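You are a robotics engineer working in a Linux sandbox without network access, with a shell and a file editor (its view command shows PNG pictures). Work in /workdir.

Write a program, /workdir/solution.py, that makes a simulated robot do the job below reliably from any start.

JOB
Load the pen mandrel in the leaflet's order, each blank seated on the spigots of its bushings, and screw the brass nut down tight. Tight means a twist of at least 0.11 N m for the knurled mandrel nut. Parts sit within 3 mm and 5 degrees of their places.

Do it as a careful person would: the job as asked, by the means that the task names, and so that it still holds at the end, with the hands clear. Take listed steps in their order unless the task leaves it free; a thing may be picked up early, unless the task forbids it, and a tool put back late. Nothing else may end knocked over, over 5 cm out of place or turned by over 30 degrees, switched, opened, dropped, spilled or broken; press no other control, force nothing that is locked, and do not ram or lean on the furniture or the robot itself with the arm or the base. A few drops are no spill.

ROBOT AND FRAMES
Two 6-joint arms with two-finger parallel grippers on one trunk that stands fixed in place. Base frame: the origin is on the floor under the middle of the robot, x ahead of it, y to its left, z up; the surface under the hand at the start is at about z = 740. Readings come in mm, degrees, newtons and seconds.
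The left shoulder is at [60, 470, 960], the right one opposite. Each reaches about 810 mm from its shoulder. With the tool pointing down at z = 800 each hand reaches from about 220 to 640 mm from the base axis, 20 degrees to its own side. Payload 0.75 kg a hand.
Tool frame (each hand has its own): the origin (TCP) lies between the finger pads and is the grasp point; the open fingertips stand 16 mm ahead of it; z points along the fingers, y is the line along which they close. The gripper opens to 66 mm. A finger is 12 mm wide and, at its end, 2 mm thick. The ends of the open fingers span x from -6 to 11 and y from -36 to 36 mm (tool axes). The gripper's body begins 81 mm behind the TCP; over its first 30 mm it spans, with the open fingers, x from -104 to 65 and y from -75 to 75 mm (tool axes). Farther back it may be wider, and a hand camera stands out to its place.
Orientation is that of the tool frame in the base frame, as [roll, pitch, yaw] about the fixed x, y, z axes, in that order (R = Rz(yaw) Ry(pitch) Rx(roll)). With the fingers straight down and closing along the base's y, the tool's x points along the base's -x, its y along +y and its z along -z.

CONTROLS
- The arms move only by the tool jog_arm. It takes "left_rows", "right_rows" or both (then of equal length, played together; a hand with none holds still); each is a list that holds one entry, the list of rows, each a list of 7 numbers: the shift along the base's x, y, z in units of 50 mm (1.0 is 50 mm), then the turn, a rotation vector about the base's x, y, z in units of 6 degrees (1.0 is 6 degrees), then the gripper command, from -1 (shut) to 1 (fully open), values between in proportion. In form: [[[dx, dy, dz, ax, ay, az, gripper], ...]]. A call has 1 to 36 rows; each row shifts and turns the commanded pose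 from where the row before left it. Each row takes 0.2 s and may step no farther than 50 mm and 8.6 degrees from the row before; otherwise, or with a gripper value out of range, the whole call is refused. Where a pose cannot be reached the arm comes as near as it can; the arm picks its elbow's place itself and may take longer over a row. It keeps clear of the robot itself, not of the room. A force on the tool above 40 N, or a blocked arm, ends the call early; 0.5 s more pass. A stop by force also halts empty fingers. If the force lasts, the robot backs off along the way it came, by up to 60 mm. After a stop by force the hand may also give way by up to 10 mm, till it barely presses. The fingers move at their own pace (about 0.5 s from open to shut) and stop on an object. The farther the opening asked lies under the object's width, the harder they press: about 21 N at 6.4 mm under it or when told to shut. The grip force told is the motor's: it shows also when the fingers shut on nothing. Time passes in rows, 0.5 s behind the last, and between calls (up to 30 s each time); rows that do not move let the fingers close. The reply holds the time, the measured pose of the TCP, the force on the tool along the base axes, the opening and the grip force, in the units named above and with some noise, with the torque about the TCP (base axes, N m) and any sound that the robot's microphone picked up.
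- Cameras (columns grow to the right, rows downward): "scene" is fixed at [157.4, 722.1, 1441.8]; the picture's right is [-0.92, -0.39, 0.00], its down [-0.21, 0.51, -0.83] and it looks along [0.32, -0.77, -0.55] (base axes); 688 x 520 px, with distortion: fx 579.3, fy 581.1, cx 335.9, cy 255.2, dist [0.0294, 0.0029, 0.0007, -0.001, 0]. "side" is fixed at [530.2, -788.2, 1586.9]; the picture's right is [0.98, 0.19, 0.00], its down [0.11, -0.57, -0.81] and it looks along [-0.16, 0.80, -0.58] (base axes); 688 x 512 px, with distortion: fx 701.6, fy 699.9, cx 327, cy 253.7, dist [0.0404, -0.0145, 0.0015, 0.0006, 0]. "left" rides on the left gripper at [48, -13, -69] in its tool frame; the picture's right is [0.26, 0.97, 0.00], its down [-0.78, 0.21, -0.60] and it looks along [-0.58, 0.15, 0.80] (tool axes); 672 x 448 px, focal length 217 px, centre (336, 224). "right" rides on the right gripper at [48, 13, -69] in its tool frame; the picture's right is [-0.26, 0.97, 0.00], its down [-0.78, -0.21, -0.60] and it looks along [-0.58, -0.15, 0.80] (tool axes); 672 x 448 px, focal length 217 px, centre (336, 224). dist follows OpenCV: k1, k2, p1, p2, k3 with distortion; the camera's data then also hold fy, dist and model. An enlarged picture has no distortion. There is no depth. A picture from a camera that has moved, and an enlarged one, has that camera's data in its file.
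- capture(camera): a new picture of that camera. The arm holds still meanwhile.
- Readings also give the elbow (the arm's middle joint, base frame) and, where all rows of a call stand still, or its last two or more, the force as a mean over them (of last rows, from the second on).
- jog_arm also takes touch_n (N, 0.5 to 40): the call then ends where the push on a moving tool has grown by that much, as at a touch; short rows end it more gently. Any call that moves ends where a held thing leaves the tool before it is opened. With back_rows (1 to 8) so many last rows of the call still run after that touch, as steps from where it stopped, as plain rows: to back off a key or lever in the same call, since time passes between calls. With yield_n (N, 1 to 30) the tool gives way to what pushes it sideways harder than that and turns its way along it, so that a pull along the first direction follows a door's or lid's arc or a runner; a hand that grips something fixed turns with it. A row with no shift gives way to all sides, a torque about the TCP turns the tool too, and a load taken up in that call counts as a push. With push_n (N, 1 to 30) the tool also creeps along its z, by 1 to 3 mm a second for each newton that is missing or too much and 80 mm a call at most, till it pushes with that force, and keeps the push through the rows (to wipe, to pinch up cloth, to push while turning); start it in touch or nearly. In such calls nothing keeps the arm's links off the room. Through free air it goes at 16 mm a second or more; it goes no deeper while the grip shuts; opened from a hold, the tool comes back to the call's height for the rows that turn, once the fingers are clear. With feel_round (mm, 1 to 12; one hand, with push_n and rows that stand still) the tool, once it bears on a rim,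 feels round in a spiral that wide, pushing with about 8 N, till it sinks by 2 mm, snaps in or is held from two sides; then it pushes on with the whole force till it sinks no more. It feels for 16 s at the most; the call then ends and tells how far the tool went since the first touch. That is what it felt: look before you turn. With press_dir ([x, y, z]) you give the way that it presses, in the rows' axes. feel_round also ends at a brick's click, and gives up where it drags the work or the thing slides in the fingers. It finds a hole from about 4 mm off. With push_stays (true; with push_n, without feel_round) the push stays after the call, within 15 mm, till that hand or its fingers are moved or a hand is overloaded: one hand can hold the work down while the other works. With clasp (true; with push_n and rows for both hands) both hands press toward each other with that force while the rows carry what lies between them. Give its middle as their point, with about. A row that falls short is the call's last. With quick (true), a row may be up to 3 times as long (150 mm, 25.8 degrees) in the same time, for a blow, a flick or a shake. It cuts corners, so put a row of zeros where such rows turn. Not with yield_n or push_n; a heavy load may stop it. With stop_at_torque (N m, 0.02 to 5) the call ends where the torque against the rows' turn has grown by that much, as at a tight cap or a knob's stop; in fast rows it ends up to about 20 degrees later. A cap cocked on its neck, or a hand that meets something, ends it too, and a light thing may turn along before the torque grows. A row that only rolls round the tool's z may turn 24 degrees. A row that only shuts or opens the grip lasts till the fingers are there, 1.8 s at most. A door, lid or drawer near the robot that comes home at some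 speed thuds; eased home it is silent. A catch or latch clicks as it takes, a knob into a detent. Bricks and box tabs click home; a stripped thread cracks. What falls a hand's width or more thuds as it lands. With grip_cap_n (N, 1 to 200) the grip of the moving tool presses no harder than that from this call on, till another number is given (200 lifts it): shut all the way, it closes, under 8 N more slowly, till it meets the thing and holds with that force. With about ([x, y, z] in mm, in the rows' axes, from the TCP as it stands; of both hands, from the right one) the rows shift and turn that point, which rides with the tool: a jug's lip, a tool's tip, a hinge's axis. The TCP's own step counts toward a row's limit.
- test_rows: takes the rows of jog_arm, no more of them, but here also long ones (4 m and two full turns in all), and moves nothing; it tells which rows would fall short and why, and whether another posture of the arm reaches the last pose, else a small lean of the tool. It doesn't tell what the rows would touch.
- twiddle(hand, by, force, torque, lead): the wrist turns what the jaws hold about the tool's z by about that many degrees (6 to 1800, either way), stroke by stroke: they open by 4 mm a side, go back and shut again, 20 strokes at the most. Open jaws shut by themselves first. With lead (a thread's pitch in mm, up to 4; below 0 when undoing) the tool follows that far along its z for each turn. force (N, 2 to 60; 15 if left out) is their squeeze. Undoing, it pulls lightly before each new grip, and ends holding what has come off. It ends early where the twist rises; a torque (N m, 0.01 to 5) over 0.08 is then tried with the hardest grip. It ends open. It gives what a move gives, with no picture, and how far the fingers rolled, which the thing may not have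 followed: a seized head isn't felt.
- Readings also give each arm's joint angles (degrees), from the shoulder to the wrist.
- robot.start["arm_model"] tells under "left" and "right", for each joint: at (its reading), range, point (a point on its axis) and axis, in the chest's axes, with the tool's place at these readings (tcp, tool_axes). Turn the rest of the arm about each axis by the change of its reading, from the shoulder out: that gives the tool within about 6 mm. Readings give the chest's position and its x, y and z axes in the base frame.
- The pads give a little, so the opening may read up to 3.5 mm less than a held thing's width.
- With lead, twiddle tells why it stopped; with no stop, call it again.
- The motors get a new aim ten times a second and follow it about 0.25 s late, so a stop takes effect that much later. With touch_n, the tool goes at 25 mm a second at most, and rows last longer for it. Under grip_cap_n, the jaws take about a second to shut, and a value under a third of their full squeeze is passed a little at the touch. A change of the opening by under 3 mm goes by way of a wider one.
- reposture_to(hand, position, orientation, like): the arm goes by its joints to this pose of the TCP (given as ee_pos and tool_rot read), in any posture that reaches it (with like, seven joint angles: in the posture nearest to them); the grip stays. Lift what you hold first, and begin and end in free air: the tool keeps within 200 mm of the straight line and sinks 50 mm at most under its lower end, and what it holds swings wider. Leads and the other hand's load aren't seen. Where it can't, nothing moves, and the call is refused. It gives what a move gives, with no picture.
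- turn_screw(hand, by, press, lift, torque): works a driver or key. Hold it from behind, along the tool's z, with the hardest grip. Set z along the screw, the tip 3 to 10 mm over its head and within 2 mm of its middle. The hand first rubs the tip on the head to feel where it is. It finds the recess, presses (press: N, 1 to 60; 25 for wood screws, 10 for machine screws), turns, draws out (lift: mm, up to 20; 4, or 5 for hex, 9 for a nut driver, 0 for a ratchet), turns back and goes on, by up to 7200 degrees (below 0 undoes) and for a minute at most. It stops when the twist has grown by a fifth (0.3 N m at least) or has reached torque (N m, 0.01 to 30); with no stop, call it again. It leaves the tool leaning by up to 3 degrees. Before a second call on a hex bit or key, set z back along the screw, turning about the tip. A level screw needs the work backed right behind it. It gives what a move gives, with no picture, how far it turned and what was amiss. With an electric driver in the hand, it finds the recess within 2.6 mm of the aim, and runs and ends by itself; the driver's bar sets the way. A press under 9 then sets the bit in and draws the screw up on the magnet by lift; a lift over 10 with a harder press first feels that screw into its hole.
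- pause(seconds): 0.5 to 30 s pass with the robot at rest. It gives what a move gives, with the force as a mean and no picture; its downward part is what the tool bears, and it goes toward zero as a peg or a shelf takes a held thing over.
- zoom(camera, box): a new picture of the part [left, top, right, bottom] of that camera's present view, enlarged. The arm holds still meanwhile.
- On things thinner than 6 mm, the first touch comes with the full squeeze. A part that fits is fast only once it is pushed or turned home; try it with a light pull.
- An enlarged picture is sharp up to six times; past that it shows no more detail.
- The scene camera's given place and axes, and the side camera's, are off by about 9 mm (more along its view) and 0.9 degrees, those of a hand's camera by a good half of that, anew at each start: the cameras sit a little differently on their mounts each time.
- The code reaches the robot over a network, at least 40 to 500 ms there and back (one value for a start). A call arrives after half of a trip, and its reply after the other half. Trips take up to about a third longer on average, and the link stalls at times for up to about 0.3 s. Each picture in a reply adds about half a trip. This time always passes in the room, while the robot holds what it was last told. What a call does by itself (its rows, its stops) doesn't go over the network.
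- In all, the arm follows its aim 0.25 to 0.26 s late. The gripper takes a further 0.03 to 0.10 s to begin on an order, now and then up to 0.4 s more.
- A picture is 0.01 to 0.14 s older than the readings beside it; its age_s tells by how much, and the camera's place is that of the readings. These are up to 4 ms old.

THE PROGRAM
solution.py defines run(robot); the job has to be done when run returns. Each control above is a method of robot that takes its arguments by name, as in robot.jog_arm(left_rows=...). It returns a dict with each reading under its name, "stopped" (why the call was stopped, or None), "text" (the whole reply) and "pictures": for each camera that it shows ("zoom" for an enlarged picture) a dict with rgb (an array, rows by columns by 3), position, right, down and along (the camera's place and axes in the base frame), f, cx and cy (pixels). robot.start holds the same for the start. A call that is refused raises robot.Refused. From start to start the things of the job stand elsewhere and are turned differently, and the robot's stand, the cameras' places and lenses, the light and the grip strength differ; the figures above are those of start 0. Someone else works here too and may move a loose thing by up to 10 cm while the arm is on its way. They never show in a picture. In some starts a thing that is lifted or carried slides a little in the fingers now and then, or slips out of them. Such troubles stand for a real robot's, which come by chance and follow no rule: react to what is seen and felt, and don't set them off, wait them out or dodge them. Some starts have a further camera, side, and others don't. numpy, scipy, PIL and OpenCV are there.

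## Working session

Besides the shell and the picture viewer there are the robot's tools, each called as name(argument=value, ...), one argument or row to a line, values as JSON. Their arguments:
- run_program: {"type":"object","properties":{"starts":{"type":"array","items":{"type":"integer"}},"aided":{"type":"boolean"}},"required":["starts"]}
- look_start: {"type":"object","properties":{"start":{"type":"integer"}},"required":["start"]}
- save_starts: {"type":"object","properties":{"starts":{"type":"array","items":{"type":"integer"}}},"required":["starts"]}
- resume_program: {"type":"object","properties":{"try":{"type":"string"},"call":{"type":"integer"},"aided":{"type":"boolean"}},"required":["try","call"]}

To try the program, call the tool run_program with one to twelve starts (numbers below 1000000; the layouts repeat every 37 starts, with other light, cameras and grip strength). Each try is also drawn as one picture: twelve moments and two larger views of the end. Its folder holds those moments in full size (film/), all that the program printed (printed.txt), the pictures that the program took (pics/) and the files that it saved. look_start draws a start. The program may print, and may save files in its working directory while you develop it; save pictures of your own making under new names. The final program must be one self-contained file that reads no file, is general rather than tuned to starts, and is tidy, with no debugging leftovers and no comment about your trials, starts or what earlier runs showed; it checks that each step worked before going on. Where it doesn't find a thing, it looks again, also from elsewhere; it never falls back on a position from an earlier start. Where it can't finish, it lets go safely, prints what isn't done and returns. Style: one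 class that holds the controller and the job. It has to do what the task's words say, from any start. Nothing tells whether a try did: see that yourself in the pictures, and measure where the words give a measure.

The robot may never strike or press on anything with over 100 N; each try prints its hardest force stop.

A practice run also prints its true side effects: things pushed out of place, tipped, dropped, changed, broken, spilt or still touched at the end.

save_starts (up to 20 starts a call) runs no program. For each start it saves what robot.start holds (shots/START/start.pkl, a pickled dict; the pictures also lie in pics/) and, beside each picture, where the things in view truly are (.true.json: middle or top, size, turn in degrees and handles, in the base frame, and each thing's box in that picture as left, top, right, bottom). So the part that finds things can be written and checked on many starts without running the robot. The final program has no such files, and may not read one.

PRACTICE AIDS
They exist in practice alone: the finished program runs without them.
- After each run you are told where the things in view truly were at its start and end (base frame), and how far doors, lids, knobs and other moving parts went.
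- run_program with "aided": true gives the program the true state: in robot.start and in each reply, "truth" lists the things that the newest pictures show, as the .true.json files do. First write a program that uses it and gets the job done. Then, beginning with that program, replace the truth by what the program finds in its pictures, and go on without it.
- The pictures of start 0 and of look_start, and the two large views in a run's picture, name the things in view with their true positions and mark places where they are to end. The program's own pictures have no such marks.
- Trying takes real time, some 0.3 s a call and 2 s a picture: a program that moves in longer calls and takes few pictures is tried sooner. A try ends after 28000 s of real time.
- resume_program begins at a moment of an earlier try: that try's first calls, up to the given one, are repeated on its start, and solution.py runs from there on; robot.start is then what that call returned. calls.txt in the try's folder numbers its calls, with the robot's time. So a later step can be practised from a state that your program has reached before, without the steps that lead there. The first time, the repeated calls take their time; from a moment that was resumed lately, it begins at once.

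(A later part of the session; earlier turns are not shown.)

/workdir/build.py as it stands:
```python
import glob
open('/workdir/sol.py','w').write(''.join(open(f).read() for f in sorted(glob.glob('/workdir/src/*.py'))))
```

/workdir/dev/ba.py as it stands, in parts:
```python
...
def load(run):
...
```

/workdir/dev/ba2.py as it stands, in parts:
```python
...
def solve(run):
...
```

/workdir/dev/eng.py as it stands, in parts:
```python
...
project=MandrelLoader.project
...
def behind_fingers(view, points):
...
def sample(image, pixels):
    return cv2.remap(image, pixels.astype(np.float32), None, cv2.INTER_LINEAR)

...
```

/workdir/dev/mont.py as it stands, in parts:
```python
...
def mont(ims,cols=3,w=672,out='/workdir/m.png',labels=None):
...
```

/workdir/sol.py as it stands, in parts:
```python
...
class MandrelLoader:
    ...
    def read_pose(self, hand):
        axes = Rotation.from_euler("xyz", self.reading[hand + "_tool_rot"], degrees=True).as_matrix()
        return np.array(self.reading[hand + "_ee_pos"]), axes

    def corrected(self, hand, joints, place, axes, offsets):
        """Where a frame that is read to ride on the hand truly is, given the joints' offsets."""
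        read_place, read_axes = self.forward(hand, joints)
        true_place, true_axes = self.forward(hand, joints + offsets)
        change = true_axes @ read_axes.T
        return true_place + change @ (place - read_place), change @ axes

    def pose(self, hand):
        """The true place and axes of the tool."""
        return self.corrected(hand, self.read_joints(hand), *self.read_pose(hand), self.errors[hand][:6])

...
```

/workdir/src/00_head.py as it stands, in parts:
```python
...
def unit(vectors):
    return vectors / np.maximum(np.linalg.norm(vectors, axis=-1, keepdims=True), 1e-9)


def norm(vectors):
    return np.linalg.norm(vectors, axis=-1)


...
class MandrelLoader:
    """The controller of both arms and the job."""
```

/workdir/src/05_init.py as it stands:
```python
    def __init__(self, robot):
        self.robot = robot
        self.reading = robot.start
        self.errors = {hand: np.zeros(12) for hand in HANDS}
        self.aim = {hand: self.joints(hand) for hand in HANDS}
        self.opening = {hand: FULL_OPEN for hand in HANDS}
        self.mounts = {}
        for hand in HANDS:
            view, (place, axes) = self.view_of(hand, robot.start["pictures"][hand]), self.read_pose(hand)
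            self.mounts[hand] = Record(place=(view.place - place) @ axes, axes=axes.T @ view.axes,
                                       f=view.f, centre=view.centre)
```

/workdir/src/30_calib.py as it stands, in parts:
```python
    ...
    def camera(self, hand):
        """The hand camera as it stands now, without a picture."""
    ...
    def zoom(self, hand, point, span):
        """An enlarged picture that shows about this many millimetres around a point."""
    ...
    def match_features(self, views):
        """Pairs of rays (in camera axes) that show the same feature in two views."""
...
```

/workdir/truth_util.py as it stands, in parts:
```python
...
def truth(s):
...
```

```bash
cd /workdir; cat src/30_calib.py dev/lab.py dev/eng.py
```

```text
    # ---------------------------------------------------------------- cameras

    def view_of(self, hand, picture):
        """A hand camera's picture with its true place and axes."""
        left, _, right = np.linalg.svd(np.stack([picture["right"], picture["down"], picture["along"]], 1))
        view = Record(hand=hand, rgb=np.asarray(picture["rgb"]), f=picture["f"], joints=self.read_joints(hand),
                      centre=np.array([picture["cx"], picture["cy"]]) - 0.5, tool=self.read_pose(hand)[1],
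                      read=(np.array(picture["position"], float), left @ right), width=self.reading[hand + "_width"])
        view.place, view.axes = self.camera_pose(view, self.errors[hand])
        return view

    def camera_pose(self, view, errors):
        place, axes = view.read
        return self.corrected(view.hand, view.joints, place + view.tool @ errors[6:9],
                              turn(view.tool @ errors[9:]) @ axes, errors[:6])

    def capture(self, hand):
        return self.view_of(hand, self.call("capture", camera=hand)["pictures"][hand])

    def camera(self, hand):
        """The hand camera as it stands now, without a picture."""
        place, axes = self.read_pose(hand)
        mount = self.mounts[hand]
        view = Record(hand=hand, joints=self.read_joints(hand), tool=axes, f=mount.f, centre=mount.centre,
                      read=(place + axes @ mount.place, axes @ mount.axes))
        view.place, view.axes = self.camera_pose(view, self.errors[hand])
        return view

    def zoom(self, hand, point, span):
        """An enlarged picture that shows about this many millimetres around a point."""
        camera = self.camera(hand)
        size = 2 * camera.centre + 1
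        spread = self.project(camera, point + span / 2 * np.r_[np.eye(3), -np.eye(3)])
        half = size / 2 * np.clip(np.max(np.ptp(spread, axis=0) / size), 1 / 6, 0.9)
        middle = np.clip(self.project(camera, point) + 0.5, half, size - half)
        box = [float(edge) for edge in np.r_[middle - half, middle + half]]
        return self.view_of(hand, self.call("zoom", camera=hand, box=box)["pictures"]["zoom"])

    @staticmethod
    def project(view, points):
        local = (points - view.place) @ view.axes
        return view.centre + view.f * local[..., :2] / np.maximum(local[..., 2:], 1.0)

    @staticmethod
    def rays(view, pixels):
        flat = (np.asarray(pixels, float) - view.centre) / view.f
        return unit(np.concatenate([flat, np.ones_like(flat[..., :1])], -1)) @ view.axes.T

    # ---------------------------------------------------------------- self-calibration

    def match_features(self, views):
        """Pairs of rays (in camera axes) that show the same feature in two views."""
        sift, features, pairs = cv2.SIFT_create(700, contrastThreshold=0.012, enable_precise_upscale=True), [], []
        for view in views:
            grey = cv2.cvtColor(view.rgb, cv2.COLOR_RGB2GRAY)
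            grey = np.clip(grey * (200 / np.percentile(grey, 97)), 0, 255).astype(np.uint8)
            away_from_fingers = cv2.erode((cv2.blur(grey, (5, 5)) > 45).astype(np.uint8), np.ones((5, 5)))
            points, codes = sift.detectAndCompute(grey, away_from_fingers)
            features.append((self.rays(view, [point.pt for point in points]), unit(np.sqrt(codes))))
        for i, first in enumerate(views):
            for j, second in enumerate(views[:i]):
                (a, codes_a), (b, codes_b) = features[i], features[j]
                likeness = codes_a @ codes_b.T
                likeness[np.abs(unit(np.cross(second.place - first.place, a)) @ b.T) > 0.16] = 0
                best = likeness.argmax(1)
                top = -np.partition(-likeness, 1, axis=1)[:, :2]
                good = (1 - top[:, 0] < 0.55 * (1 - top[:, 1])) & (likeness.argmax(0)[best] == np.arange(len(a)))
                a, b = a[good] @ first.axes, b[best[good]] @ second.axes
                if len(a) < 15 or norm(second.place - first.place) < 30:
                    continue
                _, fits = cv2.findEssentialMat(a[:, :2] / a[:, 2:], b[:, :2] / b[:, 2:], np.eye(3),
                                               cv2.RANSAC, 0.99, 0.004)
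                if fits is not None and fits.sum() >= 12:
                    fits = fits[:, 0] > 0
                    pairs.append(np.c_[np.tile([i, j], (fits.sum(), 1)), a[fits], b[fits]][:60])
        return np.concatenate(pairs)

    def calibrate(self, views):
        """Finds the joints' offsets and the cameras' mounts that make the rays to shared features meet."""
        pairs = self.match_features(views)
        i, j = pairs[:, :2].astype(int).T
        spread = np.tile([0.5, 0.4, 0.5, 1.5, 1.5, 2.0, 6, 6, 8, 0.6, 0.6, 0.6], 2)

        def misses(errors):
            poses = [self.camera_pose(v, errors[:12] if v.hand == "left" else errors[12:]) for v in views]
            places, axes = (np.array(column) for column in zip(*poses))
            a, b = np.einsum("nij,nj->ni", axes[i], pairs[:, 2:5]), np.einsum("nij,nj->ni", axes[j], pairs[:, 5:])
            base = unit(places[j] - places[i])
            return (np.cross(a, b) * base).sum(1) / np.hypot(norm(np.cross(a, base)), norm(np.cross(b, base)))

        errors = np.zeros(24)
        for scale in (0.03, 0.015, 0.008, 0.004, 0.002, 0.0015, 0.0015):
            miss = misses(errors)
            slopes = np.stack([misses(errors + step) - miss for step in np.eye(24) * 0.01], 1) / 0.01
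            weighted = slopes.T / (scale ** 2 + miss ** 2) / 20
            errors -= np.linalg.solve(weighted @ slopes + np.diag(spread ** -2), weighted @ miss + errors / spread ** 2)
        for hand, found in zip(HANDS, errors.reshape(2, 12)):
            self.aim[hand] = self.aim[hand] + found[:6] - self.errors[hand][:6]
            self.errors[hand] = found
        for view in views:
            view.place, view.axes = self.camera_pose(view, self.errors[view.hand])
        return np.degrees(np.median(np.abs(misses(errors))))

import sys,os,pickle,time; sys.path[:0]=['/workdir','/workdir/dev']
from sol import *
np.set_printoptions(precision=2,suppress=True,linewidth=200)
class Lab(MandrelLoader):
    def __init__(s,robot,errors=None):
        s.views=[]; s.n=0
        if 'right' not in robot.start.get('pictures',{}) or 'left' not in robot.start['pictures']:
            st=dict(robot.pause(seconds=.5)); st['pictures']={h:robot.capture(camera=h)['pictures'][h] for h in HANDS}; robot.start=st
        super().__init__(robot); s.truth=robot.start.get('truth'); s.views=[]
        if errors:
            s.errors=pickle.load(open(errors,'rb')); s.aim={h:s.joints(h) for h in HANDS}
    def call(s,name,**kw):
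        r=super().call(name,**kw); s.n+=1
        if r.get('truth'): s.truth=r['truth']
        x=[l for l in r['text'].split('\n') if not l.startswith(('left_','right_','chest','t:','taken')) and 'joints allow' not in l and 'stops so far' not in l and 'times; it has' not in l]
        if x: print('   [%d %s]'%(s.n,name),x)
        return r
    def view_of(s,h,p):
        v=super().view_of(h,p); v.pose=s.pose(h); v.call=s.n; s.views.append(v); return v
    def save(s): pickle.dump(s.views,open('views.pkl','wb'))
    def go(s,h,p,R=None,**kw):
        R=s.forward(h,s.aim[h])[1] if R is None else R
        path=s.line(h,np.array(p,float),R)
        w=s.play(h,path,**kw); s.take_up_slack(h); return w
    def rep(s,h,tag=''):
        p,R=s.pose(h); r=s.reading
        print(tag,'n',s.n,'t',r['t'],'p',p,'z',R[:,2],'F',r[h+'_ft_force'],'M',r[h+'_torque'],'w',r[h+'_width'],r[h+'_finger_force'])
    def show(s,*words):
        for t in s.truth:
            if any(w in t['name'] for w in words): print('     T',t['name'],t['centre'],t['yaw'],t['tilt'])
import sys; sys.path[:0]=['/workdir','/workdir/dev']
from sol import *
np.set_printoptions(precision=2,suppress=True,linewidth=200)

def turned_shape(profile, bore, flat=0.0):
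    """A part turned to this profile of (radius, height) pairs, or a square one of this half width."""
    profile = np.array(profile, float)
    points, tangents = [], []
    ends = profile[[0, -1], 1]
    mouths = [(bore + 0.5, end) for end in ends] + [(bore, end - np.sign(end) * 0.5) for end in ends]
    for radius, height in [*([] if flat else profile), *(mouths if bore else [])]:
        angle = np.linspace(0, 2 * np.pi, int(radius * 6) + 8, endpoint=False)
        points.append(np.c_[radius * np.cos(angle), radius * np.sin(angle), np.full(len(angle), height)])
        tangents.append(np.cross(Z, points[-1]) / radius)
    if flat:
        for quarter in (turn(Z * 90 * n) for n in range(4)):
            for a, b in [([flat, -flat, end], [flat, flat, end]) for end in ends] + [([flat, flat, ends[0]], [flat, flat, ends[1]])]:
                line = np.linspace(a, b, int(norm(np.subtract(b, a))))[1:-1] @ quarter
                points.append(line); tangents.append(np.tile(unit(line[1] - line[0]), (len(line), 1)))
    walls = [] if flat else [(r0, z0, z1) for (r0, z0), (r1, z1) in zip(profile, profile[1:]) if r0 == r1]
    return Record(profile=profile, bore=bore, flat=flat, walls=walls, points=np.vstack(points), tangents=np.vstack(tangents))

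def inside(shape, points):
    radial = norm(points[..., :2])
    reach = np.abs(points[..., :2]).max(-1) if shape.flat else radial
    outer = np.minimum(*(np.interp(points[..., 2] + d, shape.profile[:, 1], shape.profile[:, 0], 0, 0) for d in (-0.1, 0.1)))
    return (reach < outer - 0.1) & (radial > shape.bore + 0.05 + np.clip(np.abs(points[..., 2]) - shape.profile[-1, 1] + 0.5, 0, 0.5) * (shape.bore > 0))

def outline(shape, place, axes, view):
    eye = (view.place - place) @ axes
    points, tangents = [shape.points], [shape.tangents]
    for radius, low, high in shape.walls:
        heights = np.linspace(low, high, min(int(high - low) * 2 + 3, 60))[1:-1]
        for sign in (-1, 1):
            spoke = level(heading_of(eye) + sign * np.degrees(np.arccos(min(radius / norm(eye[:2]), 1))))
            points.append(radius * spoke + heights[:, None] * Z); tangents.append(np.tile(Z, (len(heights), 1)))
    points, tangents = np.vstack(points), np.vstack(tangents)
    sight = points[:, None] + unit(eye - points)[:, None] * np.geomspace(0.4, 40, 14)[:, None]
    seen = ~inside(shape, sight).any(1)
    return points[seen], tangents[seen]

def edge_map(view, blur=1.0):
    image = cv2.GaussianBlur(np.log(view.rgb.astype(np.float32) + 15), (0, 0), blur)
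    gx, gy = cv2.Sobel(image, -1, 1, 0), cv2.Sobel(image, -1, 0, 1)
    xx, yy, xy = (gx * gx).sum(2), (gy * gy).sum(2), (gx * gy).sum(2)
    scale = 0.5*(xx + yy) + cv2.GaussianBlur(xx + yy, (0, 0), 2.5*blur) + 8 * np.median(xx + yy)
    return np.dstack([xx - yy, 2 * xy]) / scale[..., None]

project=MandrelLoader.project
FINGER = np.array([[0, -1, -0.085, -2.0], [0, 1, 0.45, 10.5], [-1, 0, 0.43, 10.5], [1, 0, 0.32, 13.5], [0, 0, 1, 17], [0, 0, -1, 55]])
def behind_fingers(view, points):
    place, axes = view.pose
    hidden = np.zeros(len(points), bool)
    for side in (-1, 1):
        a, b = (((p - place) @ axes * [1, side, 1] - Y * view.width / 2) @ FINGER[:, :3].T - FINGER[:, 3] for p in (points, view.place))
        cross = a / (a - b + 1e-9)
        hidden |= np.where(a > 0, np.where(b > 0, 9, cross), 0).max(1) < np.where((a <= 0) & (b > 0), cross, 1).min(1)
    return hidden

def drawn(shape, place, axes, view):
    points, tangents = outline(shape, place, axes, view)
    world = place + points @ axes.T
    free = ~behind_fingers(view, world)
    world, tangents = world[free], tangents[free]
    pixels = project(view, world)
    along = unit(project(view, world + 0.1 * tangents @ axes.T) - pixels)
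    normals = np.c_[-along[:, 1], along[:, 0]]
    return world, pixels, normals

def sample(image, pixels):
    return cv2.remap(image, pixels.astype(np.float32), None, cv2.INTER_LINEAR)

def fit(shape, place, axes, views, spread, sigmas=(6,5,4,3,3,2,2,1.5,1.5,1,1,1)):
    """spread: 6 sd (world shift xyz, turn xyz)"""
    total=np.zeros(6); place=np.array(place,float)
    for sigma in sigmas:
        H=np.diag(1/np.square(spread)); g=-H@total; sc=[]
        for view in views:
            if not hasattr(view,'edges'): view.edges=edge_map(view)
            world,pixels,normals=drawn(shape,place,axes,view)
            offs=np.linspace(-2.5,2.5,21)*sigma
            dbl=np.c_[normals[:,0]**2-normals[:,1]**2,2*normals[:,0]*normals[:,1]]
            r=(sample(view.edges,pixels[:,None]+offs[:,None]*normals[:,None])*dbl[:,None]).sum(2)
            sc.append(r[:,10])
            w=np.maximum(r,0)**4*np.exp(-0.5*(offs/sigma)**2)
            s=w.sum(1); d=(w@offs)/(s+1e-9); c=s/(s+0.1)
            J=np.stack([((project(view,world+0.01*m)-pixels)*normals).sum(1)/0.01 for m in [*np.eye(3),*(np.cross(np.radians(e),world-place) for e in np.eye(3))]],1)
            W=c/sigma**2/4
            H=H+(J.T*W)@J; g=g+(J.T*W)@d
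        st=np.linalg.solve(H,g)*1.3; total+=st; place=place+st[:3]; axes=turn(st[3:])@axes
    return place,axes,np.concatenate(sc).mean(),np.sqrt(np.diag(np.linalg.inv(H)))

def spot(shape, place, axes, view, reach):
    if not hasattr(view,'edges'): view.edges=edge_map(view)
    world,pixels,normals=drawn(shape,place,axes,view)
    dbl=np.c_[normals[:,0]**2-normals[:,1]**2,2*normals[:,0]*normals[:,1]]
    coarse=cv2.GaussianBlur(view.edges,(0,0),2)
    n=int(reach*view.f/norm(place-view.place)/3)
    sh=np.mgrid[-n:n+1,-n:n+1].reshape(2,-1).T*3.
    s=(sample(coarse,pixels[None]+sh[:,None])*dbl).sum(2).mean(1)
    ray=MandrelLoader.rays(view,project(view,place)+sh[s.argmax()])
    return view.place+ray*(place[2]-view.place[2])/ray[2],s.max()

def overlay(shape,place,axes,view,img=None,k=1,col=(0,255,0),gain=1.0):
    img=np.clip(cv2.resize(view.rgb[...,::-1],None,fx=k,fy=k,interpolation=cv2.INTER_CUBIC)*float(gain),0,255).astype(np.uint8) if img is None else img
    for p in drawn(shape,place,axes,view)[1]: cv2.circle(img,tuple(int(x) for x in np.round(((p+.5)*k-.5)*16)),12,col,-1,cv2.LINE_AA,4)
    return img
def crop(img,c,half):
    x,y=int(c[0]),int(c[1]); img=cv2.copyMakeBorder(img,half*2,half*2,half*2,half*2,0); return img[y+half:y+3*half,x+half:x+3*half]

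SH=dict(
 sp=turned_shape([(7.15,-7),(7.5,-6.65),(7.5,6.65),(7.15,7)],3.3),
 eb=turned_shape([(7.4,-9),(7.8,-8.6),(7.8,1.6),(7.4,2),(4.8,2),(4.8,7.5),(4.2,9)],3.3),
 mb=turned_shape([(4.2,-12.5),(4.8,-11),(4.8,-5.5),(7.4,-5.5),(7.8,-5.1),(7.8,5.1),(7.4,5.5),(4.8,5.5),(4.8,11),(4.2,12.5)],3.3),
 wa=turned_shape([(10.1,-2.5),(10.5,-2.1),(10.5,2.1),(10.1,2.5)],3.3),
 nut=turned_shape([(11.9,-3),(11.9,7.2),(11.4,8)],2.9),
 ye=turned_shape([(10,-22),(10,22)],5.2,9.95),
 pu=turned_shape([(10,-26),(10,26)],5.2,9.95),
 rod=turned_shape([(3,-45),(3,-12),(3,-1.5),(2,0)],0),
 collar=turned_shape([(9,-9),(9,-.4),(8.6,0),(3,0),(3,40)],0))

def find(shape, place, axes, view, spread, reach=5, depths=(-6,-3,0,3,6)):
    out=[]
    for d in depths:
        p,s=spot(shape,place+d*unit(place-view.place),axes,view,reach)
        out.append((s,p))
    out.sort(key=lambda o:-o[0])
    return max((fit(shape,p,axes,[view],spread) for s,p in out[:2]),key=lambda o:o[2])
```

View /workdir/start0/pics/000_scene.png

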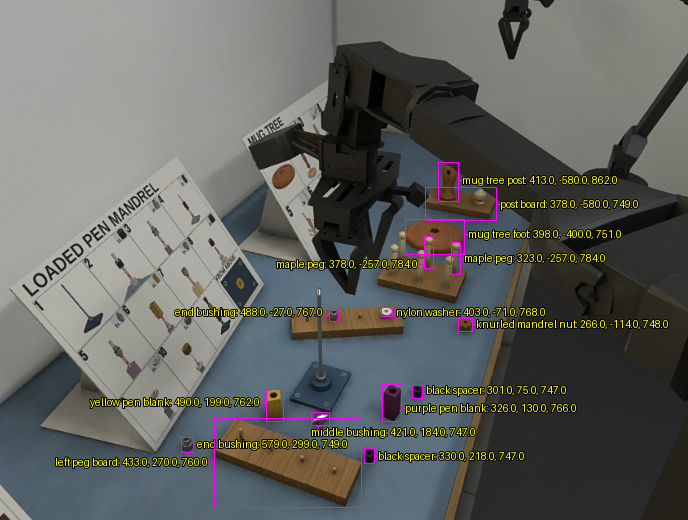

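```bash
cd /workdir; cat dev/t8.py dev/t9.py dev/mont.py truth_util.py; cat solution.py; python3 -c "
import truth_util as t
for d in t.truth(0): print(d['name'],d['centre'],d['size'],d['yaw'],d['tilt'])"
```

```text
from eng import *
from mont import mont
import pickle,time
ims=[]
for s in (0,9,17,19,36):
    V=pickle.load(open(f'/workdir/runs/017_start{s}/views.pkl','rb')); E,T=pickle.load(open(f'/workdir/runs/017_start{s}/more.pkl','rb'))
    g=np.stack(np.meshgrid(np.arange(720,159,-1.),np.arange(450,-451,-1.),[748.],indexing='ij'),-1)[:,:,0]
    st=[]
    for v in V[:18]:
        px=project(v,g); ok=(px>2).all(-1)&(px<[669,445]).all(-1)&~behind_fingers(v,g[::4,::4].reshape(-1,3)).reshape(g[::4,::4].shape[:2]).repeat(4,0).repeat(4,1)[:g.shape[0],:g.shape[1]]&(unit(g-v.place)[...,2]<-.6)
        im=sample(v.rgb,px).astype(np.float32); med=np.median(im[ok&(im[...,2]>im[...,0]*1.1)],0)
        if len(st) in(0,4,9,13): print(s,v.hand,med,end=' ')
        st.append(np.where(ok[...,None],im/med*[90,110,130],np.nan))
    print(); print('  ',E['left'],'\n  ',E['right'])
    ims.append(np.nan_to_num(np.clip(np.nanmedian(np.array(st),0),0,255)).astype(np.uint8)[...,::-1])
V=pickle.load(open(f'/workdir/runs/017_start0/views.pkl','rb'))
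mont(ims+[V[2].rgb[...,::-1]],2,900)
from eng import *
from mont import mont
import pickle,time,collections
def tones(v,ref):
    L=np.log((cv2.GaussianBlur(v.rgb.astype(np.float32),(0,0),.6)+8)/(ref+8)); return np.dstack([L.mean(2),L[...,0]-L[...,1],L[...,1]-L[...,2]])
ims=[]
for s in (0,9,17,19,36):
    V=pickle.load(open(f'/workdir/runs/017_start{s}/views.pkl','rb')); E,T=pickle.load(open(f'/workdir/runs/017_start{s}/more.pkl','rb'))
    g=np.stack(np.meshgrid(np.arange(560,300,-5.),np.arange(400,-301,-5.),[740.],indexing='ij'),-1).reshape(-1,3)
    S=collections.defaultdict(list)
    for v in V[:18]:
        px=project(v,g); ok=(px>2).all(-1)&(px<[669,445]).all(-1)&~behind_fingers(v,g)&(unit(g-v.place)[...,2]<-.6)
        c=sample(v.rgb,px[ok][None])[0].astype(np.float32); ref=np.median(c[c[:,2]>c[:,0]*1.03],0); t=tones(v,ref)
        tt=sample(t,px[ok][None])[0]; S['table lo'].append(np.percentile(tt[c[:,2]>c[:,0]*1.03],5,0)); S['table hi'].append(np.percentile(tt[c[:,2]>c[:,0]*1.03],95,0))
        for th in T:
            n=th['name']; 
            if not any(w in n for w in('spacer','bushing','blank','washer','mandrel nut','peg board')): continue
            p=np.array(th['centre']); top=th['foot_top_z'][1]
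            r={'wash':7,'nut':8,'blank':8,'spac':5.5,'bush':4.5,'board':16}; r=[x for k,x in r.items() if k in n][0]
            if 'board' in n: top=758; n='board'
            if 'bush' in n and th['tilt']<10: top-=4
            if 'bush' in n and th['tilt']>170: n='eb peg'
            q=np.array([p*[1,1,0]+Z*top+r*level(a) for a in range(0,360,45)]); x=project(v,q)
            if (x>2).all() and (x<[669,445]).all() and not behind_fingers(v,q).any() and unit(q[0]-v.place)[2]<-.7: S[n].append(np.median(sample(t,x[None])[0],0))
    print(s,' '.join('%s %s'%(k[:8],np.median(S[k],0)) for k in sorted(S)))
    for v in V[18:]: ims.append(crop(v.rgb[...,::-1],project(v,np.array(v.thing['centre'])),130))
mont(ims,9,200)
import sys,cv2,numpy as np,glob
def mont(ims,cols=3,w=672,out='/workdir/m.png',labels=None):
    o=[]
    h=max(int(i.shape[0]*w/i.shape[1]) for i in ims)
    for k,i in enumerate(ims):
        i=cv2.resize(i,(w,int(i.shape[0]*w/i.shape[1])),interpolation=cv2.INTER_AREA if w<i.shape[1] else cv2.INTER_CUBIC)
        i=cv2.copyMakeBorder(i,0,h-i.shape[0],0,0,0)
        if labels: cv2.putText(i,str(labels[k]),(4,16),0,0.55,(0,255,255),1,cv2.LINE_AA)
        o.append(i)
    while len(o)%cols: o.append(o[0]*0)
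    cv2.imwrite(out,np.vstack([np.hstack(o[i:i+cols]) for i in range(0,len(o),cols)]))
if __name__=='__main__':
    cols=int(sys.argv[1]); w=int(sys.argv[2]); fs=sys.argv[3:]
    mont([cv2.imread(f) for f in fs],cols,w,labels=[f.split('/')[-1][:-4] for f in fs])
import json
def truth(s):
    d={}
    for c in ['scene','side','left','right']:
        try: t=json.load(open(f'/workdir/shots/{s}/pics/000_{c}.true.json'))
        except Exception as e: continue
        for x in t['things']:
            d[(x['name'],tuple(x['centre']))]=x
    return [d[k] for k in sorted(d)]
import sys; sys.path.insert(0,'/workdir/dev')
from lab import *
from eng import *
SURVEY=[(300,340,1030,20,-10),(450,330,1020,-50,0),(460,200,1020,10,10),(380,170,1010,-115,0),(270,220,1060,0,30),(240,90,1010,10,-5),(370,40,1015,-10,15),(300,-20,1010,-105,20),(320,150,1010,-50,-15)]
REST=np.array([0,0,90,0,90,0.])
def run(robot):
    m=Lab(robot); T={}
    def note():
        for t in m.truth: T[(t['name'],tuple(t['centre']))]=t
    def at(h,x,y,z,hd,ln):
        m.play(h,[m.inverse(h,np.array([x,y*SIDE[h],z],float),attitude(hd*SIDE[h],ln),REST)],rest=2); m.take_up_slack(h)
    def park(h): at(h,260,440,1100,0,0)
    park('right')
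    for h in HANDS:
        for p in SURVEY: at(h,*p); m.capture(h); note()
        park(h)
    t=time.time(); r=m.calibrate(m.views); 
    for v in m.views: v.pose=m.corrected(v.hand,v.joints,*v.pose,m.errors[v.hand][:6])
    print('cal %.3f %.1fs'%(r,time.time()-t))
    P=[t for t in T.values() if any(w in t['name'] for w in('spacer','bushing','blank','washer','mandrel nut'))]
    for h in HANDS:
        todo=[t for t in P if (t['centre'][1]>0)==(h=='left')]
        while todo:
            best=None
            for p in SURVEY:
                pos=np.array([p[0],p[1]*SIDE[h],p[2]],float); R=attitude(p[3]*SIDE[h],p[4]); mt=m.mounts[h]
                v=Record(place=pos+R@mt.place,axes=R@mt.axes,f=mt.f,centre=mt.centre,pose=(pos,R),width=56)
                c=np.array([t['centre'] for t in todo],float); px=project(v,c); dn=-unit(c-v.place)[:,2]
                ok=(px>40).all(1)&(px<[632,408]).all(1)&~behind_fingers(v,c); sc=ok*(np.exp(-((np.degrees(np.arccos(dn))-27)/12)**2)+1e-3)
                if best is None or sc.sum()>best[0].sum(): best=sc,p
            sc,p=best; at(h,*p)
            use=sc>=min(.4,sc.max())
            for t,u in zip(list(todo),use):
                if u: v=m.zoom(h,np.array(t['centre'],float),60); v.thing=t; todo.remove(t)
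        park(h)
    m.save(); pickle.dump((m.errors,list(T.values())),open('more.pkl','wb'))
black spacer [301.0, 75.0, 747.0] [15.0, 15.0, 14.0] 88.0 0
black spacer [330.0, 218.0, 747.0] [15.0, 15.0, 14.0] -20.0 0
end bushing [488.0, -27.0, 767.0] [16.0, 16.0, 18.0] -63.0 180
end bushing [579.0, 299.0, 749.0] [16.0, 16.0, 18.0] 101.0 0
knurled mandrel nut [266.0, -114.0, 748.0] [24.0, 24.0, 16.0] -91.0 0
left peg board [433.0, 270.0, 760.0] [60.0, 200.0, 40.0] -90.0 0
maple peg [323.0, -257.0, 784.0] [16.0, 16.0, 89.0] -90.0 0
maple peg [378.0, -257.0, 784.0] [16.0, 16.0, 89.0] -90.0 0
middle bushing [421.0, 184.0, 747.0] [16.0, 16.0, 25.0] 139.0 90
mug tree foot [398.0, -400.0, 751.0] [132.0, 132.0, 22.0] -90.0 0
mug tree post [413.0, -580.0, 862.0] [44.0, 44.0, 240.0] -90.0 0
nylon washer [403.0, -71.0, 768.0] [21.0, 21.0, 5.0] -63.0 0
post board [378.0, -580.0, 749.0] [90.0, 160.0, 18.0] -90.0 0
purple pen blank [326.0, 130.0, 766.0] [20.0, 20.0, 52.0] 82.0 0
star knob [433.0, 485.0, 753.0] [35.0, 35.0, 26.0] -90.0 0
yellow pen blank [490.0, 199.0, 762.0] [20.0, 20.0, 44.0] 35.0 0
```

```bash
cd /workdir/dev; cat > t10.py <<'E'
from eng import *
from mont import mont
import pickle,time
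ims=[]
for s in (0,9,17,19,36):
    V=pickle.load(open(f'/workdir/runs/017_start{s}/views.pkl','rb')); E,T=pickle.load(open(f'/workdir/runs/017_start{s}/more.pkl','rb'))
    g=np.stack(np.meshgrid(np.arange(560,300,-5.),np.arange(400,-301,-5.),[740.],indexing='ij'),-1).reshape(-1,3)
    G=np.stack(np.meshgrid(np.arange(720,159,-2.),np.arange(450,-451,-2.),[748.],indexing='ij'),-1)[:,:,0]
    st=[]
    for v in V[:18]:
        L=np.log(cv2.GaussianBlur(v.rgb.astype(np.float32),(0,0),.6)+8); t=np.dstack([L.mean(2),L[...,0]-L[...,1],L[...,1]-L[...,2]])
        px=project(v,g); ok=(px>2).all(-1)&(px<[669,445]).all(-1)&~behind_fingers(v,g)&(unit(g-v.place)[...,2]<-.6)
        c=sample(t,px[ok][None])[0]; ref=np.median(c,0); ref=np.median(c[norm((c-ref)[:,1:])<.1],0); t-=ref
        if len(st) in (2,11): print(s,ref,end=' ')
        px=project(v,G); ok=(px>2).all(-1)&(px<[669,445]).all(-1)&~behind_fingers(v,G.reshape(-1,3)).reshape(G.shape[:2])&(unit(G-v.place)[...,2]<-.5)
        st.append(np.where(ok[...,None],sample(t,px),np.nan))
    print()
    m=np.nan_to_num(np.nanmedian(st,0))
    if s in(0,17,36): ims+=[cv2.applyColorMap(np.clip(128+m[...,k]*f,0,255).astype(np.uint8),cv2.COLORMAP_TURBO) for k,f in enumerate((128,300,300))]
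mont(ims,3,560)
E
python3 t10.py 2>&1 | grep -v -i warn
```

```text
0 [ 4.87 -0.18 -0.1 ] 0 [ 4.78 -0.15 -0.09] 
9 [ 5.15 -0.08 -0.06] 9 [ 5.02 -0.13 -0.11] 
17 [ 5.05 -0.07 -0.09] 17 [ 5.03 -0.14 -0.13] 
19 [ 4.81 -0.17 -0.13] 19 [ 4.87 -0.17 -0.16] 
36 [ 4.95 -0.05 -0.08] 36 [ 4.86 -0.13 -0.13] 
```

View /workdir/m.png

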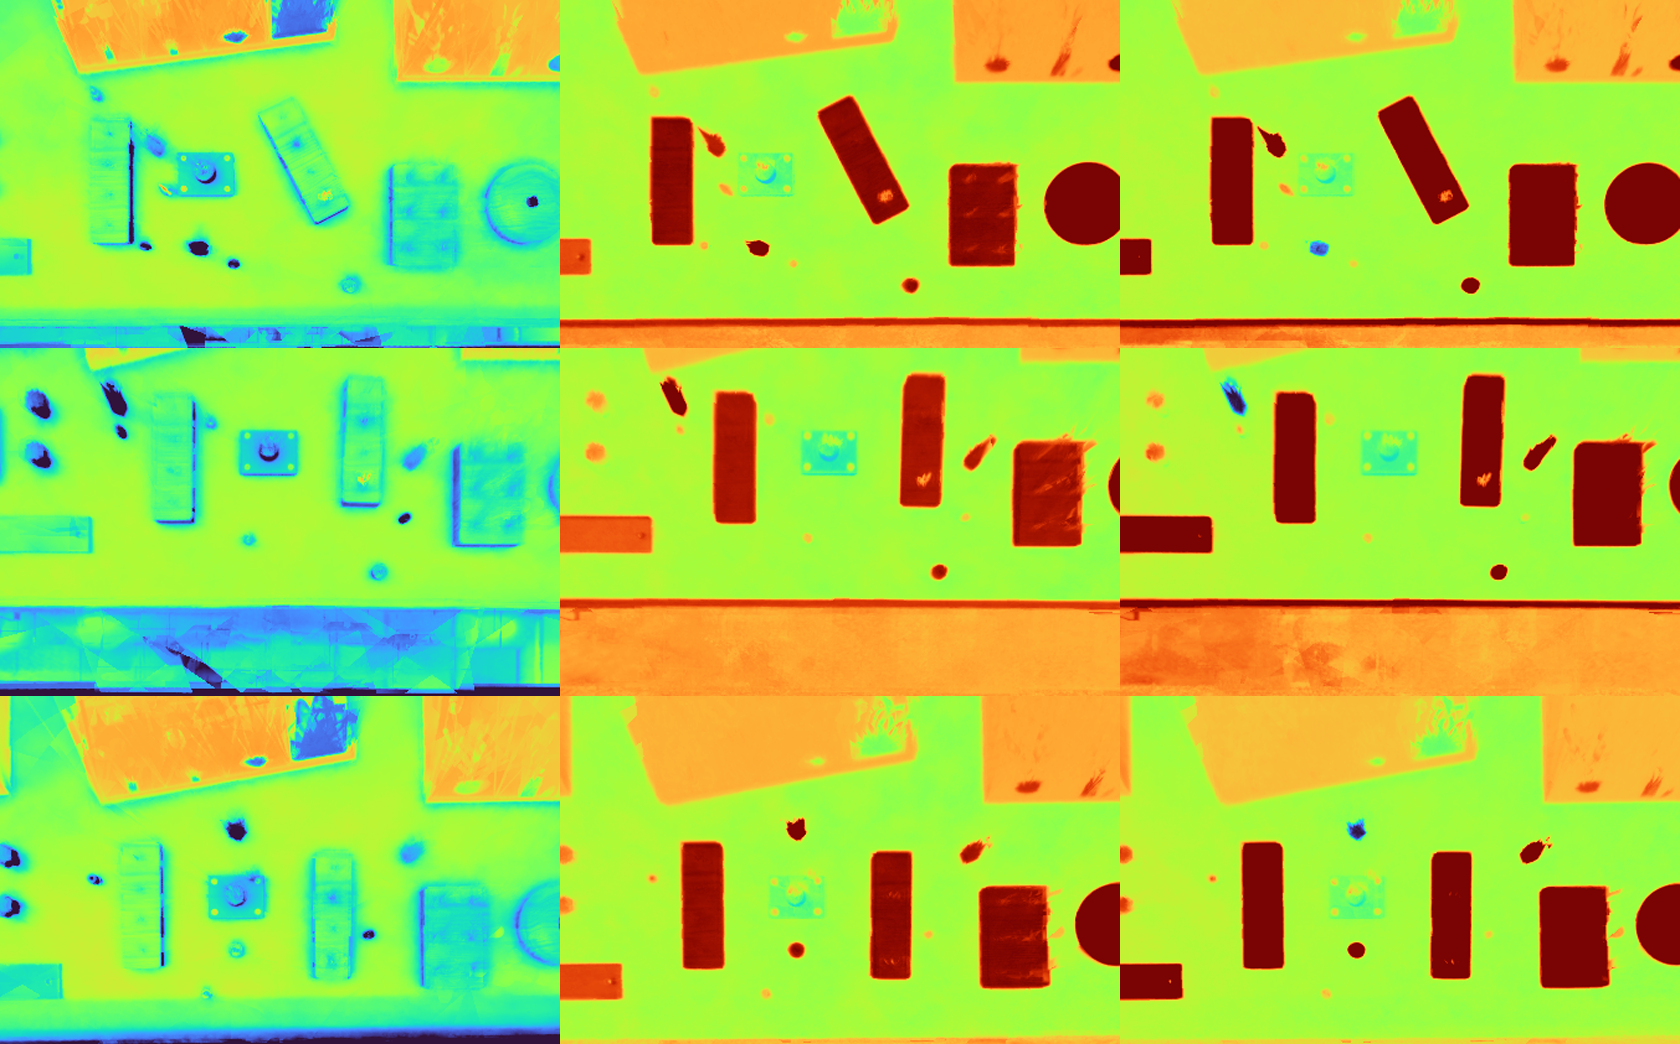

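```bash
cd /workdir/dev; cat > t11.py <<'E'
from eng import *
import pickle,truth_util
for s in (0,9,17,36):
    V=pickle.load(open(f'/workdir/runs/017_start{s}/views.pkl','rb'))[:18]
    m=MandrelLoader.__new__(MandrelLoader); P=m.match_features(V); pts=[]
    for r in P:
        a,b=V[int(r[0])],V[int(r[1])]; u,w=a.axes@r[2:5],b.axes@r[5:]
        t=np.linalg.lstsq(np.c_[u,-w],b.place-a.place,rcond=None)[0]
        if u@w<.97: pts.append(a.place+t[0]*u)
    pts=np.array(pts); L=pts[(pts[:,2]>770)&(pts[:,0]>560)&(pts[:,0]<900)&(pts[:,1]>-50)&(pts[:,1]<330)]
    ok=np.ones(len(L),bool)
    for th in (30,10,5,3):
        c=np.linalg.lstsq(np.c_[L[ok,1],L[ok,2]-740,np.ones(ok.sum())],L[ok,0],rcond=None)[0]; ok=np.abs(np.c_[L[:,1],L[:,2]-740,np.ones(len(L))]@c-L[:,0])<th
    print(s,len(pts),ok.sum(),c,L[ok,2].max())
import collections
D=collections.defaultdict(list)
for s in range(37):
    T=truth_util.truth(s); isp=lambda t:any(w in t['name'] for w in('spacer','bushing','blank','washer','mandrel nut'))
    for o in T:
        if not isp(o) and 'peg board' not in o['name']: D[o['name']].append(min(norm(np.subtract(o['centre'],p['centre'])[:2]) for p in T if isp(p)))
for k in D: print(k,np.sort(D[k])[:6].round())
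E
python3 t11.py
```

```text
0 1150 382 [ -0.13   0.59 648.61] 993.8237252598918
9 1732 501 [ -0.15   0.59 593.08] 998.5692418999838
17 1050 367 [ -0.25   0.59 756.22] 999.220150836811
36 2034 687 [ -0.18   0.6  598.96] 994.0695344044022
maple peg [39. 46. 46. 51. 65. 66.]
mug tree foot [241. 277. 281. 315. 354.]
mug tree post [422. 452. 458. 489. 534.]
post board [420. 455. 459. 479. 534.]
star knob [125. 163. 165. 168. 217. 230.]
dowel board [ 98. 112.]
amber pressure plate [231. 262.]
```

```bash
cd /workdir; cat > src/00_head.py <<'E'
"""Loads the pen mandrel in the leaflet's order and screws the brass nut down tight.

Lengths are in millimetres and angles in degrees. The hand cameras survey the table and calibrate the arms; each
part is found by fitting its outline to enlarged pictures, threaded on the rod by sight and checked in its seat.
"""
from itertools import product
from types import SimpleNamespace as Record

import cv2
import numpy as np
from scipy import ndimage
from scipy.spatial.transform import Rotation

HANDS = ("left", "right")
SIDE = {"left": 1, "right": -1}
OTHER = {"left": "right", "right": "left"}
X, Y, Z = UPRIGHT = np.eye(3)

# The arm: upper arm with its offset, forearm, wrist to TCP; the joints' working ranges and friction bands.
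UPPER, FOREARM, HAND = np.array([59.55, 0.0, 300.0]), 300.0, 199.7
TOOL_AXES = np.array([[0.0, 0, 1], [0, 1, 0], [-1, 0, 0]])
JOINT_RANGE = np.array([[-120, 120], [-90, 66], [22, 168], [-165, 165], [15, 119], [-165, 165]])
FRICTION = np.array([0.43, 0.62, 0.52, 0.35, 0.25, 0.38])

# The gripper in its tool frame: a finger as planes (y counted outward from its pad), the body as boxes.
FULL_OPEN = 66.0
PAD = np.array([2.0, 0.0, 10.0])
FINGER = np.array([[0, -1, -0.06, -1.0], [0, 0.94, 0.34, 7.5], [0, 1, 0, 26], [-0.92, 0, 0.4, 9.2],
                   [0.94, 0, 0.34, 12.5], [1, 0, 0, 31], [0, 0, 1, 16], [0, 0, -1, 75]])
BODY = np.array([[[-24, -78, -100], [20, 78, -72]], [[-38, -45, -160], [32, 45, -85]],
                 [[-104, -23, -145], [-35, 23, -93]], [[20, -27, -112], [66, 27, -68]]])

# The table, the map of it, and the poses (x, y, z, heading, lean) from which the left hand surveys it.
TABLE = 740.0
MAP_CORNER, MAP_CELLS, CELL = np.array([150.0, -480.0]), (320, 480), 2.0
SURVEY = [(300, 340, 1030, 20, -10), (450, 330, 1020, -50, 0), (460, 200, 1020, 10, 10), (380, 170, 1010, -115, 0),
          (270, 220, 1060, 0, 30), (240, 90, 1010, 10, -5), (370, 40, 1015, -10, 15), (300, -20, 1010, -105, 20),
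          (320, 150, 1010, -50, -15)]
PARK = (260, 460, 1110, 0, 0)

# The mandrel and the peg boards, with heights over the table.
PLATE, BOARD, PEGS = (70, 90, 8), (200, 60, 18), (-72, -24, 24, 72)
COLLAR_TOP, PEG_TOP, ROD_LENGTH, ROD_RADIUS, PITCH = 28.0, 40.0, 173.0, 3.03, 1.0


def turn(vector):
    """The matrix of a rotation vector."""
    return cv2.Rodrigues(np.radians(np.asarray(vector, float)))[0]


def turn_of(matrix):
    """The rotation vector of a matrix."""
    return np.degrees(Rotation.from_matrix(matrix).as_rotvec())


def norm(vectors):
    return np.linalg.norm(vectors, axis=-1)


def unit(vectors):
    return vectors / np.maximum(norm(vectors), 1e-9)[..., None]


def angle(a, b):
    return np.degrees(np.arctan2(norm(np.cross(a, b)), np.sum(a * b, -1)))


def swing(a, b):
    """The shortest rotation that takes one direction to another."""
    return turn(unit(np.cross(a, b)) * angle(a, b))


def level(heading):
    """The level unit vector with this heading."""
    return np.array([np.cos(np.radians(heading)), np.sin(np.radians(heading)), 0.0])


def heading_of(vector):
    return np.degrees(np.arctan2(vector[1], vector[0]))


def attitude(heading, lean=0.0):
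    """Tool axes with the fingers leaning from straight down toward the heading, the camera behind them."""
    return turn(Z * heading) @ turn(Y * (90 - lean)) @ TOOL_AXES


def solid(profile, bore=0.0, square=False, **facts):
    """A round or square solid with this profile of (radius, height) pairs, and the points of its edges."""
    profile = np.array(profile, float)
    low, high = profile[[0, -1], 1]
    mouths = [(bore + 0.5, low), (bore, low + 0.5), (bore, high - 0.5), (bore + 0.5, high)] if bore else []
    points, tangents = [], []
    for radius, height in mouths + ([] if square else list(profile)):
        spokes = np.array([level(heading) for heading in np.linspace(0, 360, int(radius * 6) + 8, endpoint=False)])
        points.append(radius * spokes + height * Z)
        tangents.append(np.cross(Z, spokes))
    if square:
        corners = np.array([[-1, 1, 0], [1, 1, 0], [1, 1, 0], [-1, 1, 0]]) * profile[0, 0]
        corners[:, 2] = low, low, high, high
        for quarter, a, b in ((turn(Z * 90 * n), *corners[i:i + 2]) for n in range(4) for i in range(3)):
            points.append(np.linspace(a, b, int(norm(b - a)))[1:-1] @ quarter)
            tangents.append(np.tile(unit(b - a) @ quarter, (len(points[-1]), 1)))
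    walls = [(r0, z0, z1) for (r0, z0), (r1, z1) in zip(profile, profile[1:]) if r0 == r1 and not square]
    return Record(profile=profile, bore=bore, square=square, walls=walls, low=low, high=high,
                  radius=profile[:, 0].max(), points=np.vstack(points), tangents=np.vstack(tangents), **facts)


# Each part: its colour, the stretch of its axis that is gripped, and the stretch that counts in the stack.
SHAPES = {
    "spacer": solid([(7.15, -7), (7.5, -6.65), (7.5, 6.65), (7.15, 7)], 3.3,
                    colour="grey", grip=(-7, 7), stack=(-7, 7), sided=False),
    "end bushing": solid([(7.4, -9), (7.8, -8.6), (7.8, 1.6), (7.4, 2), (4.8, 2), (4.8, 7.5), (4.2, 9)], 3.3,
                         colour="grey", grip=(-9, 2), stack=(-9, 2), sided=True),
    "middle bushing": solid([(4.2, -12.5), (4.8, -11), (4.8, -5.5), (7.4, -5.5), (7.8, -5.1), (7.8, 5.1), (7.4, 5.5),
                             (4.8, 5.5), (4.8, 11), (4.2, 12.5)], 3.3,
                            colour="grey", grip=(-5.5, 5.5), stack=(-5.5, 5.5), sided=False),
    "purple blank": solid([(9.95, -26), (9.95, 26)], 5.2, True,
                          colour="purple", grip=(-26, 26), stack=(-26, 26), sided=False),
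    "yellow blank": solid([(9.95, -22), (9.95, 22)], 5.2, True,
                          colour="yellow", grip=(-22, 22), stack=(-22, 22), sided=False),
    "washer": solid([(10.1, -2.5), (10.5, -2.1), (10.5, 2.1), (10.1, 2.5)], 3.3,
                    colour="grey", grip=(-2.5, 2.5), stack=(-2.5, 2.5), sided=False),
    "nut": solid([(7, -8), (7, -3), (11.9, -3), (11.9, 7.2), (11.4, 8)], 2.9,
                 colour="yellow", grip=(-3, 8), stack=(-8, 8), sided=True),
}
ROD_END = solid([(ROD_RADIUS, -45), (ROD_RADIUS, -12), (ROD_RADIUS, -1.5), (2, 0)])
ROD_FOOT = solid([(17, -20), (17, -9), (9, -9), (9, -0.4), (8.6, 0), (ROD_RADIUS, 0), (ROD_RADIUS, 40)])

# The leaflet's order, from the collar up; -1 stands for a part that goes on upside down.
ORDER = [("spacer", 1), ("end bushing", 1), ("purple blank", 1), ("middle bushing", 1), ("yellow blank", 1),
         ("end bushing", -1), ("spacer", 1), ("washer", 1), ("nut", 1)]


class MandrelLoader:
    """The controller of both arms and the job."""

E
cat > src/40_fit.py <<'E'
    # ---------------------------------------------------------------- fitting outlines

    @staticmethod
    def behind_fingers(view, points, margin=0.7):
        """Which of these points the hand's own fingers hide from its camera."""
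        place, axes = view.pose
        hidden = np.zeros(points.shape[:-1], bool)
        for side in (-1, 1):
            far, near = ((((p - place) @ axes) * [1, side, 1] - Y * view.width / 2) @ FINGER[:, :3].T
                         - FINGER[:, 3] - margin for p in (points, view.place))
            crossing = far / (far - near + 1e-9)
            enters = np.where(far > 0, np.where(near > 0, 9, crossing), 0).max(-1)
            hidden |= enters < np.where((far <= 0) & (near > 0), crossing, 1).min(-1)
        return hidden

    @staticmethod
    def inside(shape, points):
        radial, heights = norm(points[..., :2]), points[..., 2]
        reach = np.abs(points[..., :2]).max(-1) if shape.square else radial
        outer = np.minimum(*(np.interp(heights + d, *shape.profile.T[::-1], 0, 0) for d in (-0.1, 0.1)))
        bore = shape.bore + np.clip(np.abs(heights) - shape.high + 0.5, 0, 0.5) if shape.bore else -1
        return (reach < outer - 0.1) & (radial > bore + 0.05)

    def outline(self, shape, place, axes, view):
        """The edges of a solid that a view shows: points in the room, their pixels and the edges' normals there."""
        eye = (view.place - place) @ axes
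        points, tangents = [shape.points], [shape.tangents]
        for (radius, low, high), side in product(shape.walls, (-1, 1)):
            heights = np.linspace(low, high, min(int(high - low) * 2 + 3, 60))[1:-1, None]
            spoke = level(heading_of(eye) + side * np.degrees(np.arccos(min(radius / norm(eye[:2]), 1))))
            points.append(radius * spoke + heights * Z)
            tangents.append(np.tile(Z, (len(heights), 1)))
        points, tangents = np.vstack(points), np.vstack(tangents)
        sight = points[:, None] + unit(eye - points)[:, None] * np.geomspace(0.4, 40, 14)[:, None]
        world = place + points @ axes.T
        pixels = self.project(view, world)
        seen = ~self.inside(shape, sight).any(1) & ~self.behind_fingers(view, world) & self.framed(view, pixels)
        along = unit(self.project(view, world[seen] + 0.1 * tangents[seen] @ axes.T) - pixels[seen])
        return world[seen], pixels[seen], along[:, ::-1] * [-1, 1]

    @staticmethod
    def framed(view, pixels, margin=2):
        return ((pixels > margin) & (pixels < 2 * view.centre - margin)).all(-1) if view.rgb is None else (
            (pixels > margin) & (pixels < np.array(view.rgb.shape[1::-1]) - margin)).all(-1)

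    @staticmethod
    def edges(view):
        """Strength and doubled direction of the edges in a picture, evened out against their surroundings."""
        if not hasattr(view, "edges"):
            image = cv2.GaussianBlur(np.log(view.rgb.astype(np.float32) + 15), (0, 0), 1.0)
            gx, gy = cv2.Sobel(image, -1, 1, 0), cv2.Sobel(image, -1, 0, 1)
            xx, yy, xy = (gx * gx).sum(2), (gy * gy).sum(2), (gx * gy).sum(2)
            scale = 0.5 * (xx + yy) + cv2.GaussianBlur(xx + yy, (0, 0), 2.5) + 8 * np.median(xx + yy) + 1e-6
            view.edges = np.dstack([xx - yy, 2 * xy]) / scale[..., None]
            view.soft_edges = cv2.GaussianBlur(view.edges, (0, 0), 2)
        return view.edges

    @staticmethod
    def sample(image, pixels):
        return cv2.remap(image, pixels.astype(np.float32), None, cv2.INTER_LINEAR)

    def response(self, edges, pixels, normals):
        """How well the edges at these pixels (rows of them, one column for each normal) agree with the normals."""
        doubled = np.c_[normals[:, 0] ** 2 - normals[:, 1] ** 2, 2 * normals[:, 0] * normals[:, 1]]
        return (self.sample(edges, pixels) * doubled).sum(2)

    def spot(self, shape, place, axes, views, reach):
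        """Searches a cube of this half width for where the outline agrees best with the views: (score, place)."""
        step = max(reach / 12, 2.5 * min(norm(place - view.place) / view.f for view in views))
        ticks = np.arange(-int(reach / step), int(reach / step) + 1) * step
        places = place + np.stack(np.meshgrid(ticks, ticks, ticks), -1).reshape(-1, 3)
        scores = np.zeros(len(places))
        for view in views:
            self.edges(view)
            _, pixels, normals = self.outline(shape, place, axes, view)
            if len(pixels) > 20:
                shifts = self.project(view, places) - self.project(view, place)
                span = int(min(np.abs(shifts).max() / 3 + 1, 80))
                grid = np.mgrid[-span:span + 1, -span:span + 1].reshape(2, -1).T[:, None, ::-1] * 3
                field = self.response(view.soft_edges, pixels[::2] + grid, normals[::2]).mean(1)
                scores += self.sample(field.reshape(2 * span + 1, -1).astype(np.float32), shifts[None] / 3 + span)[0]
        return scores.max() / len(views), places[scores.argmax()]

    def fit(self, shape, place, axes, views, shift=5.0, tilt=0.01, widths=(5, 4, 3, 3, 2, 2, 1.5, 1.5, 1, 1, 1)):
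        """Draws a solid's outline onto the nearest edges; it may shift and turn by about so much in doing it."""
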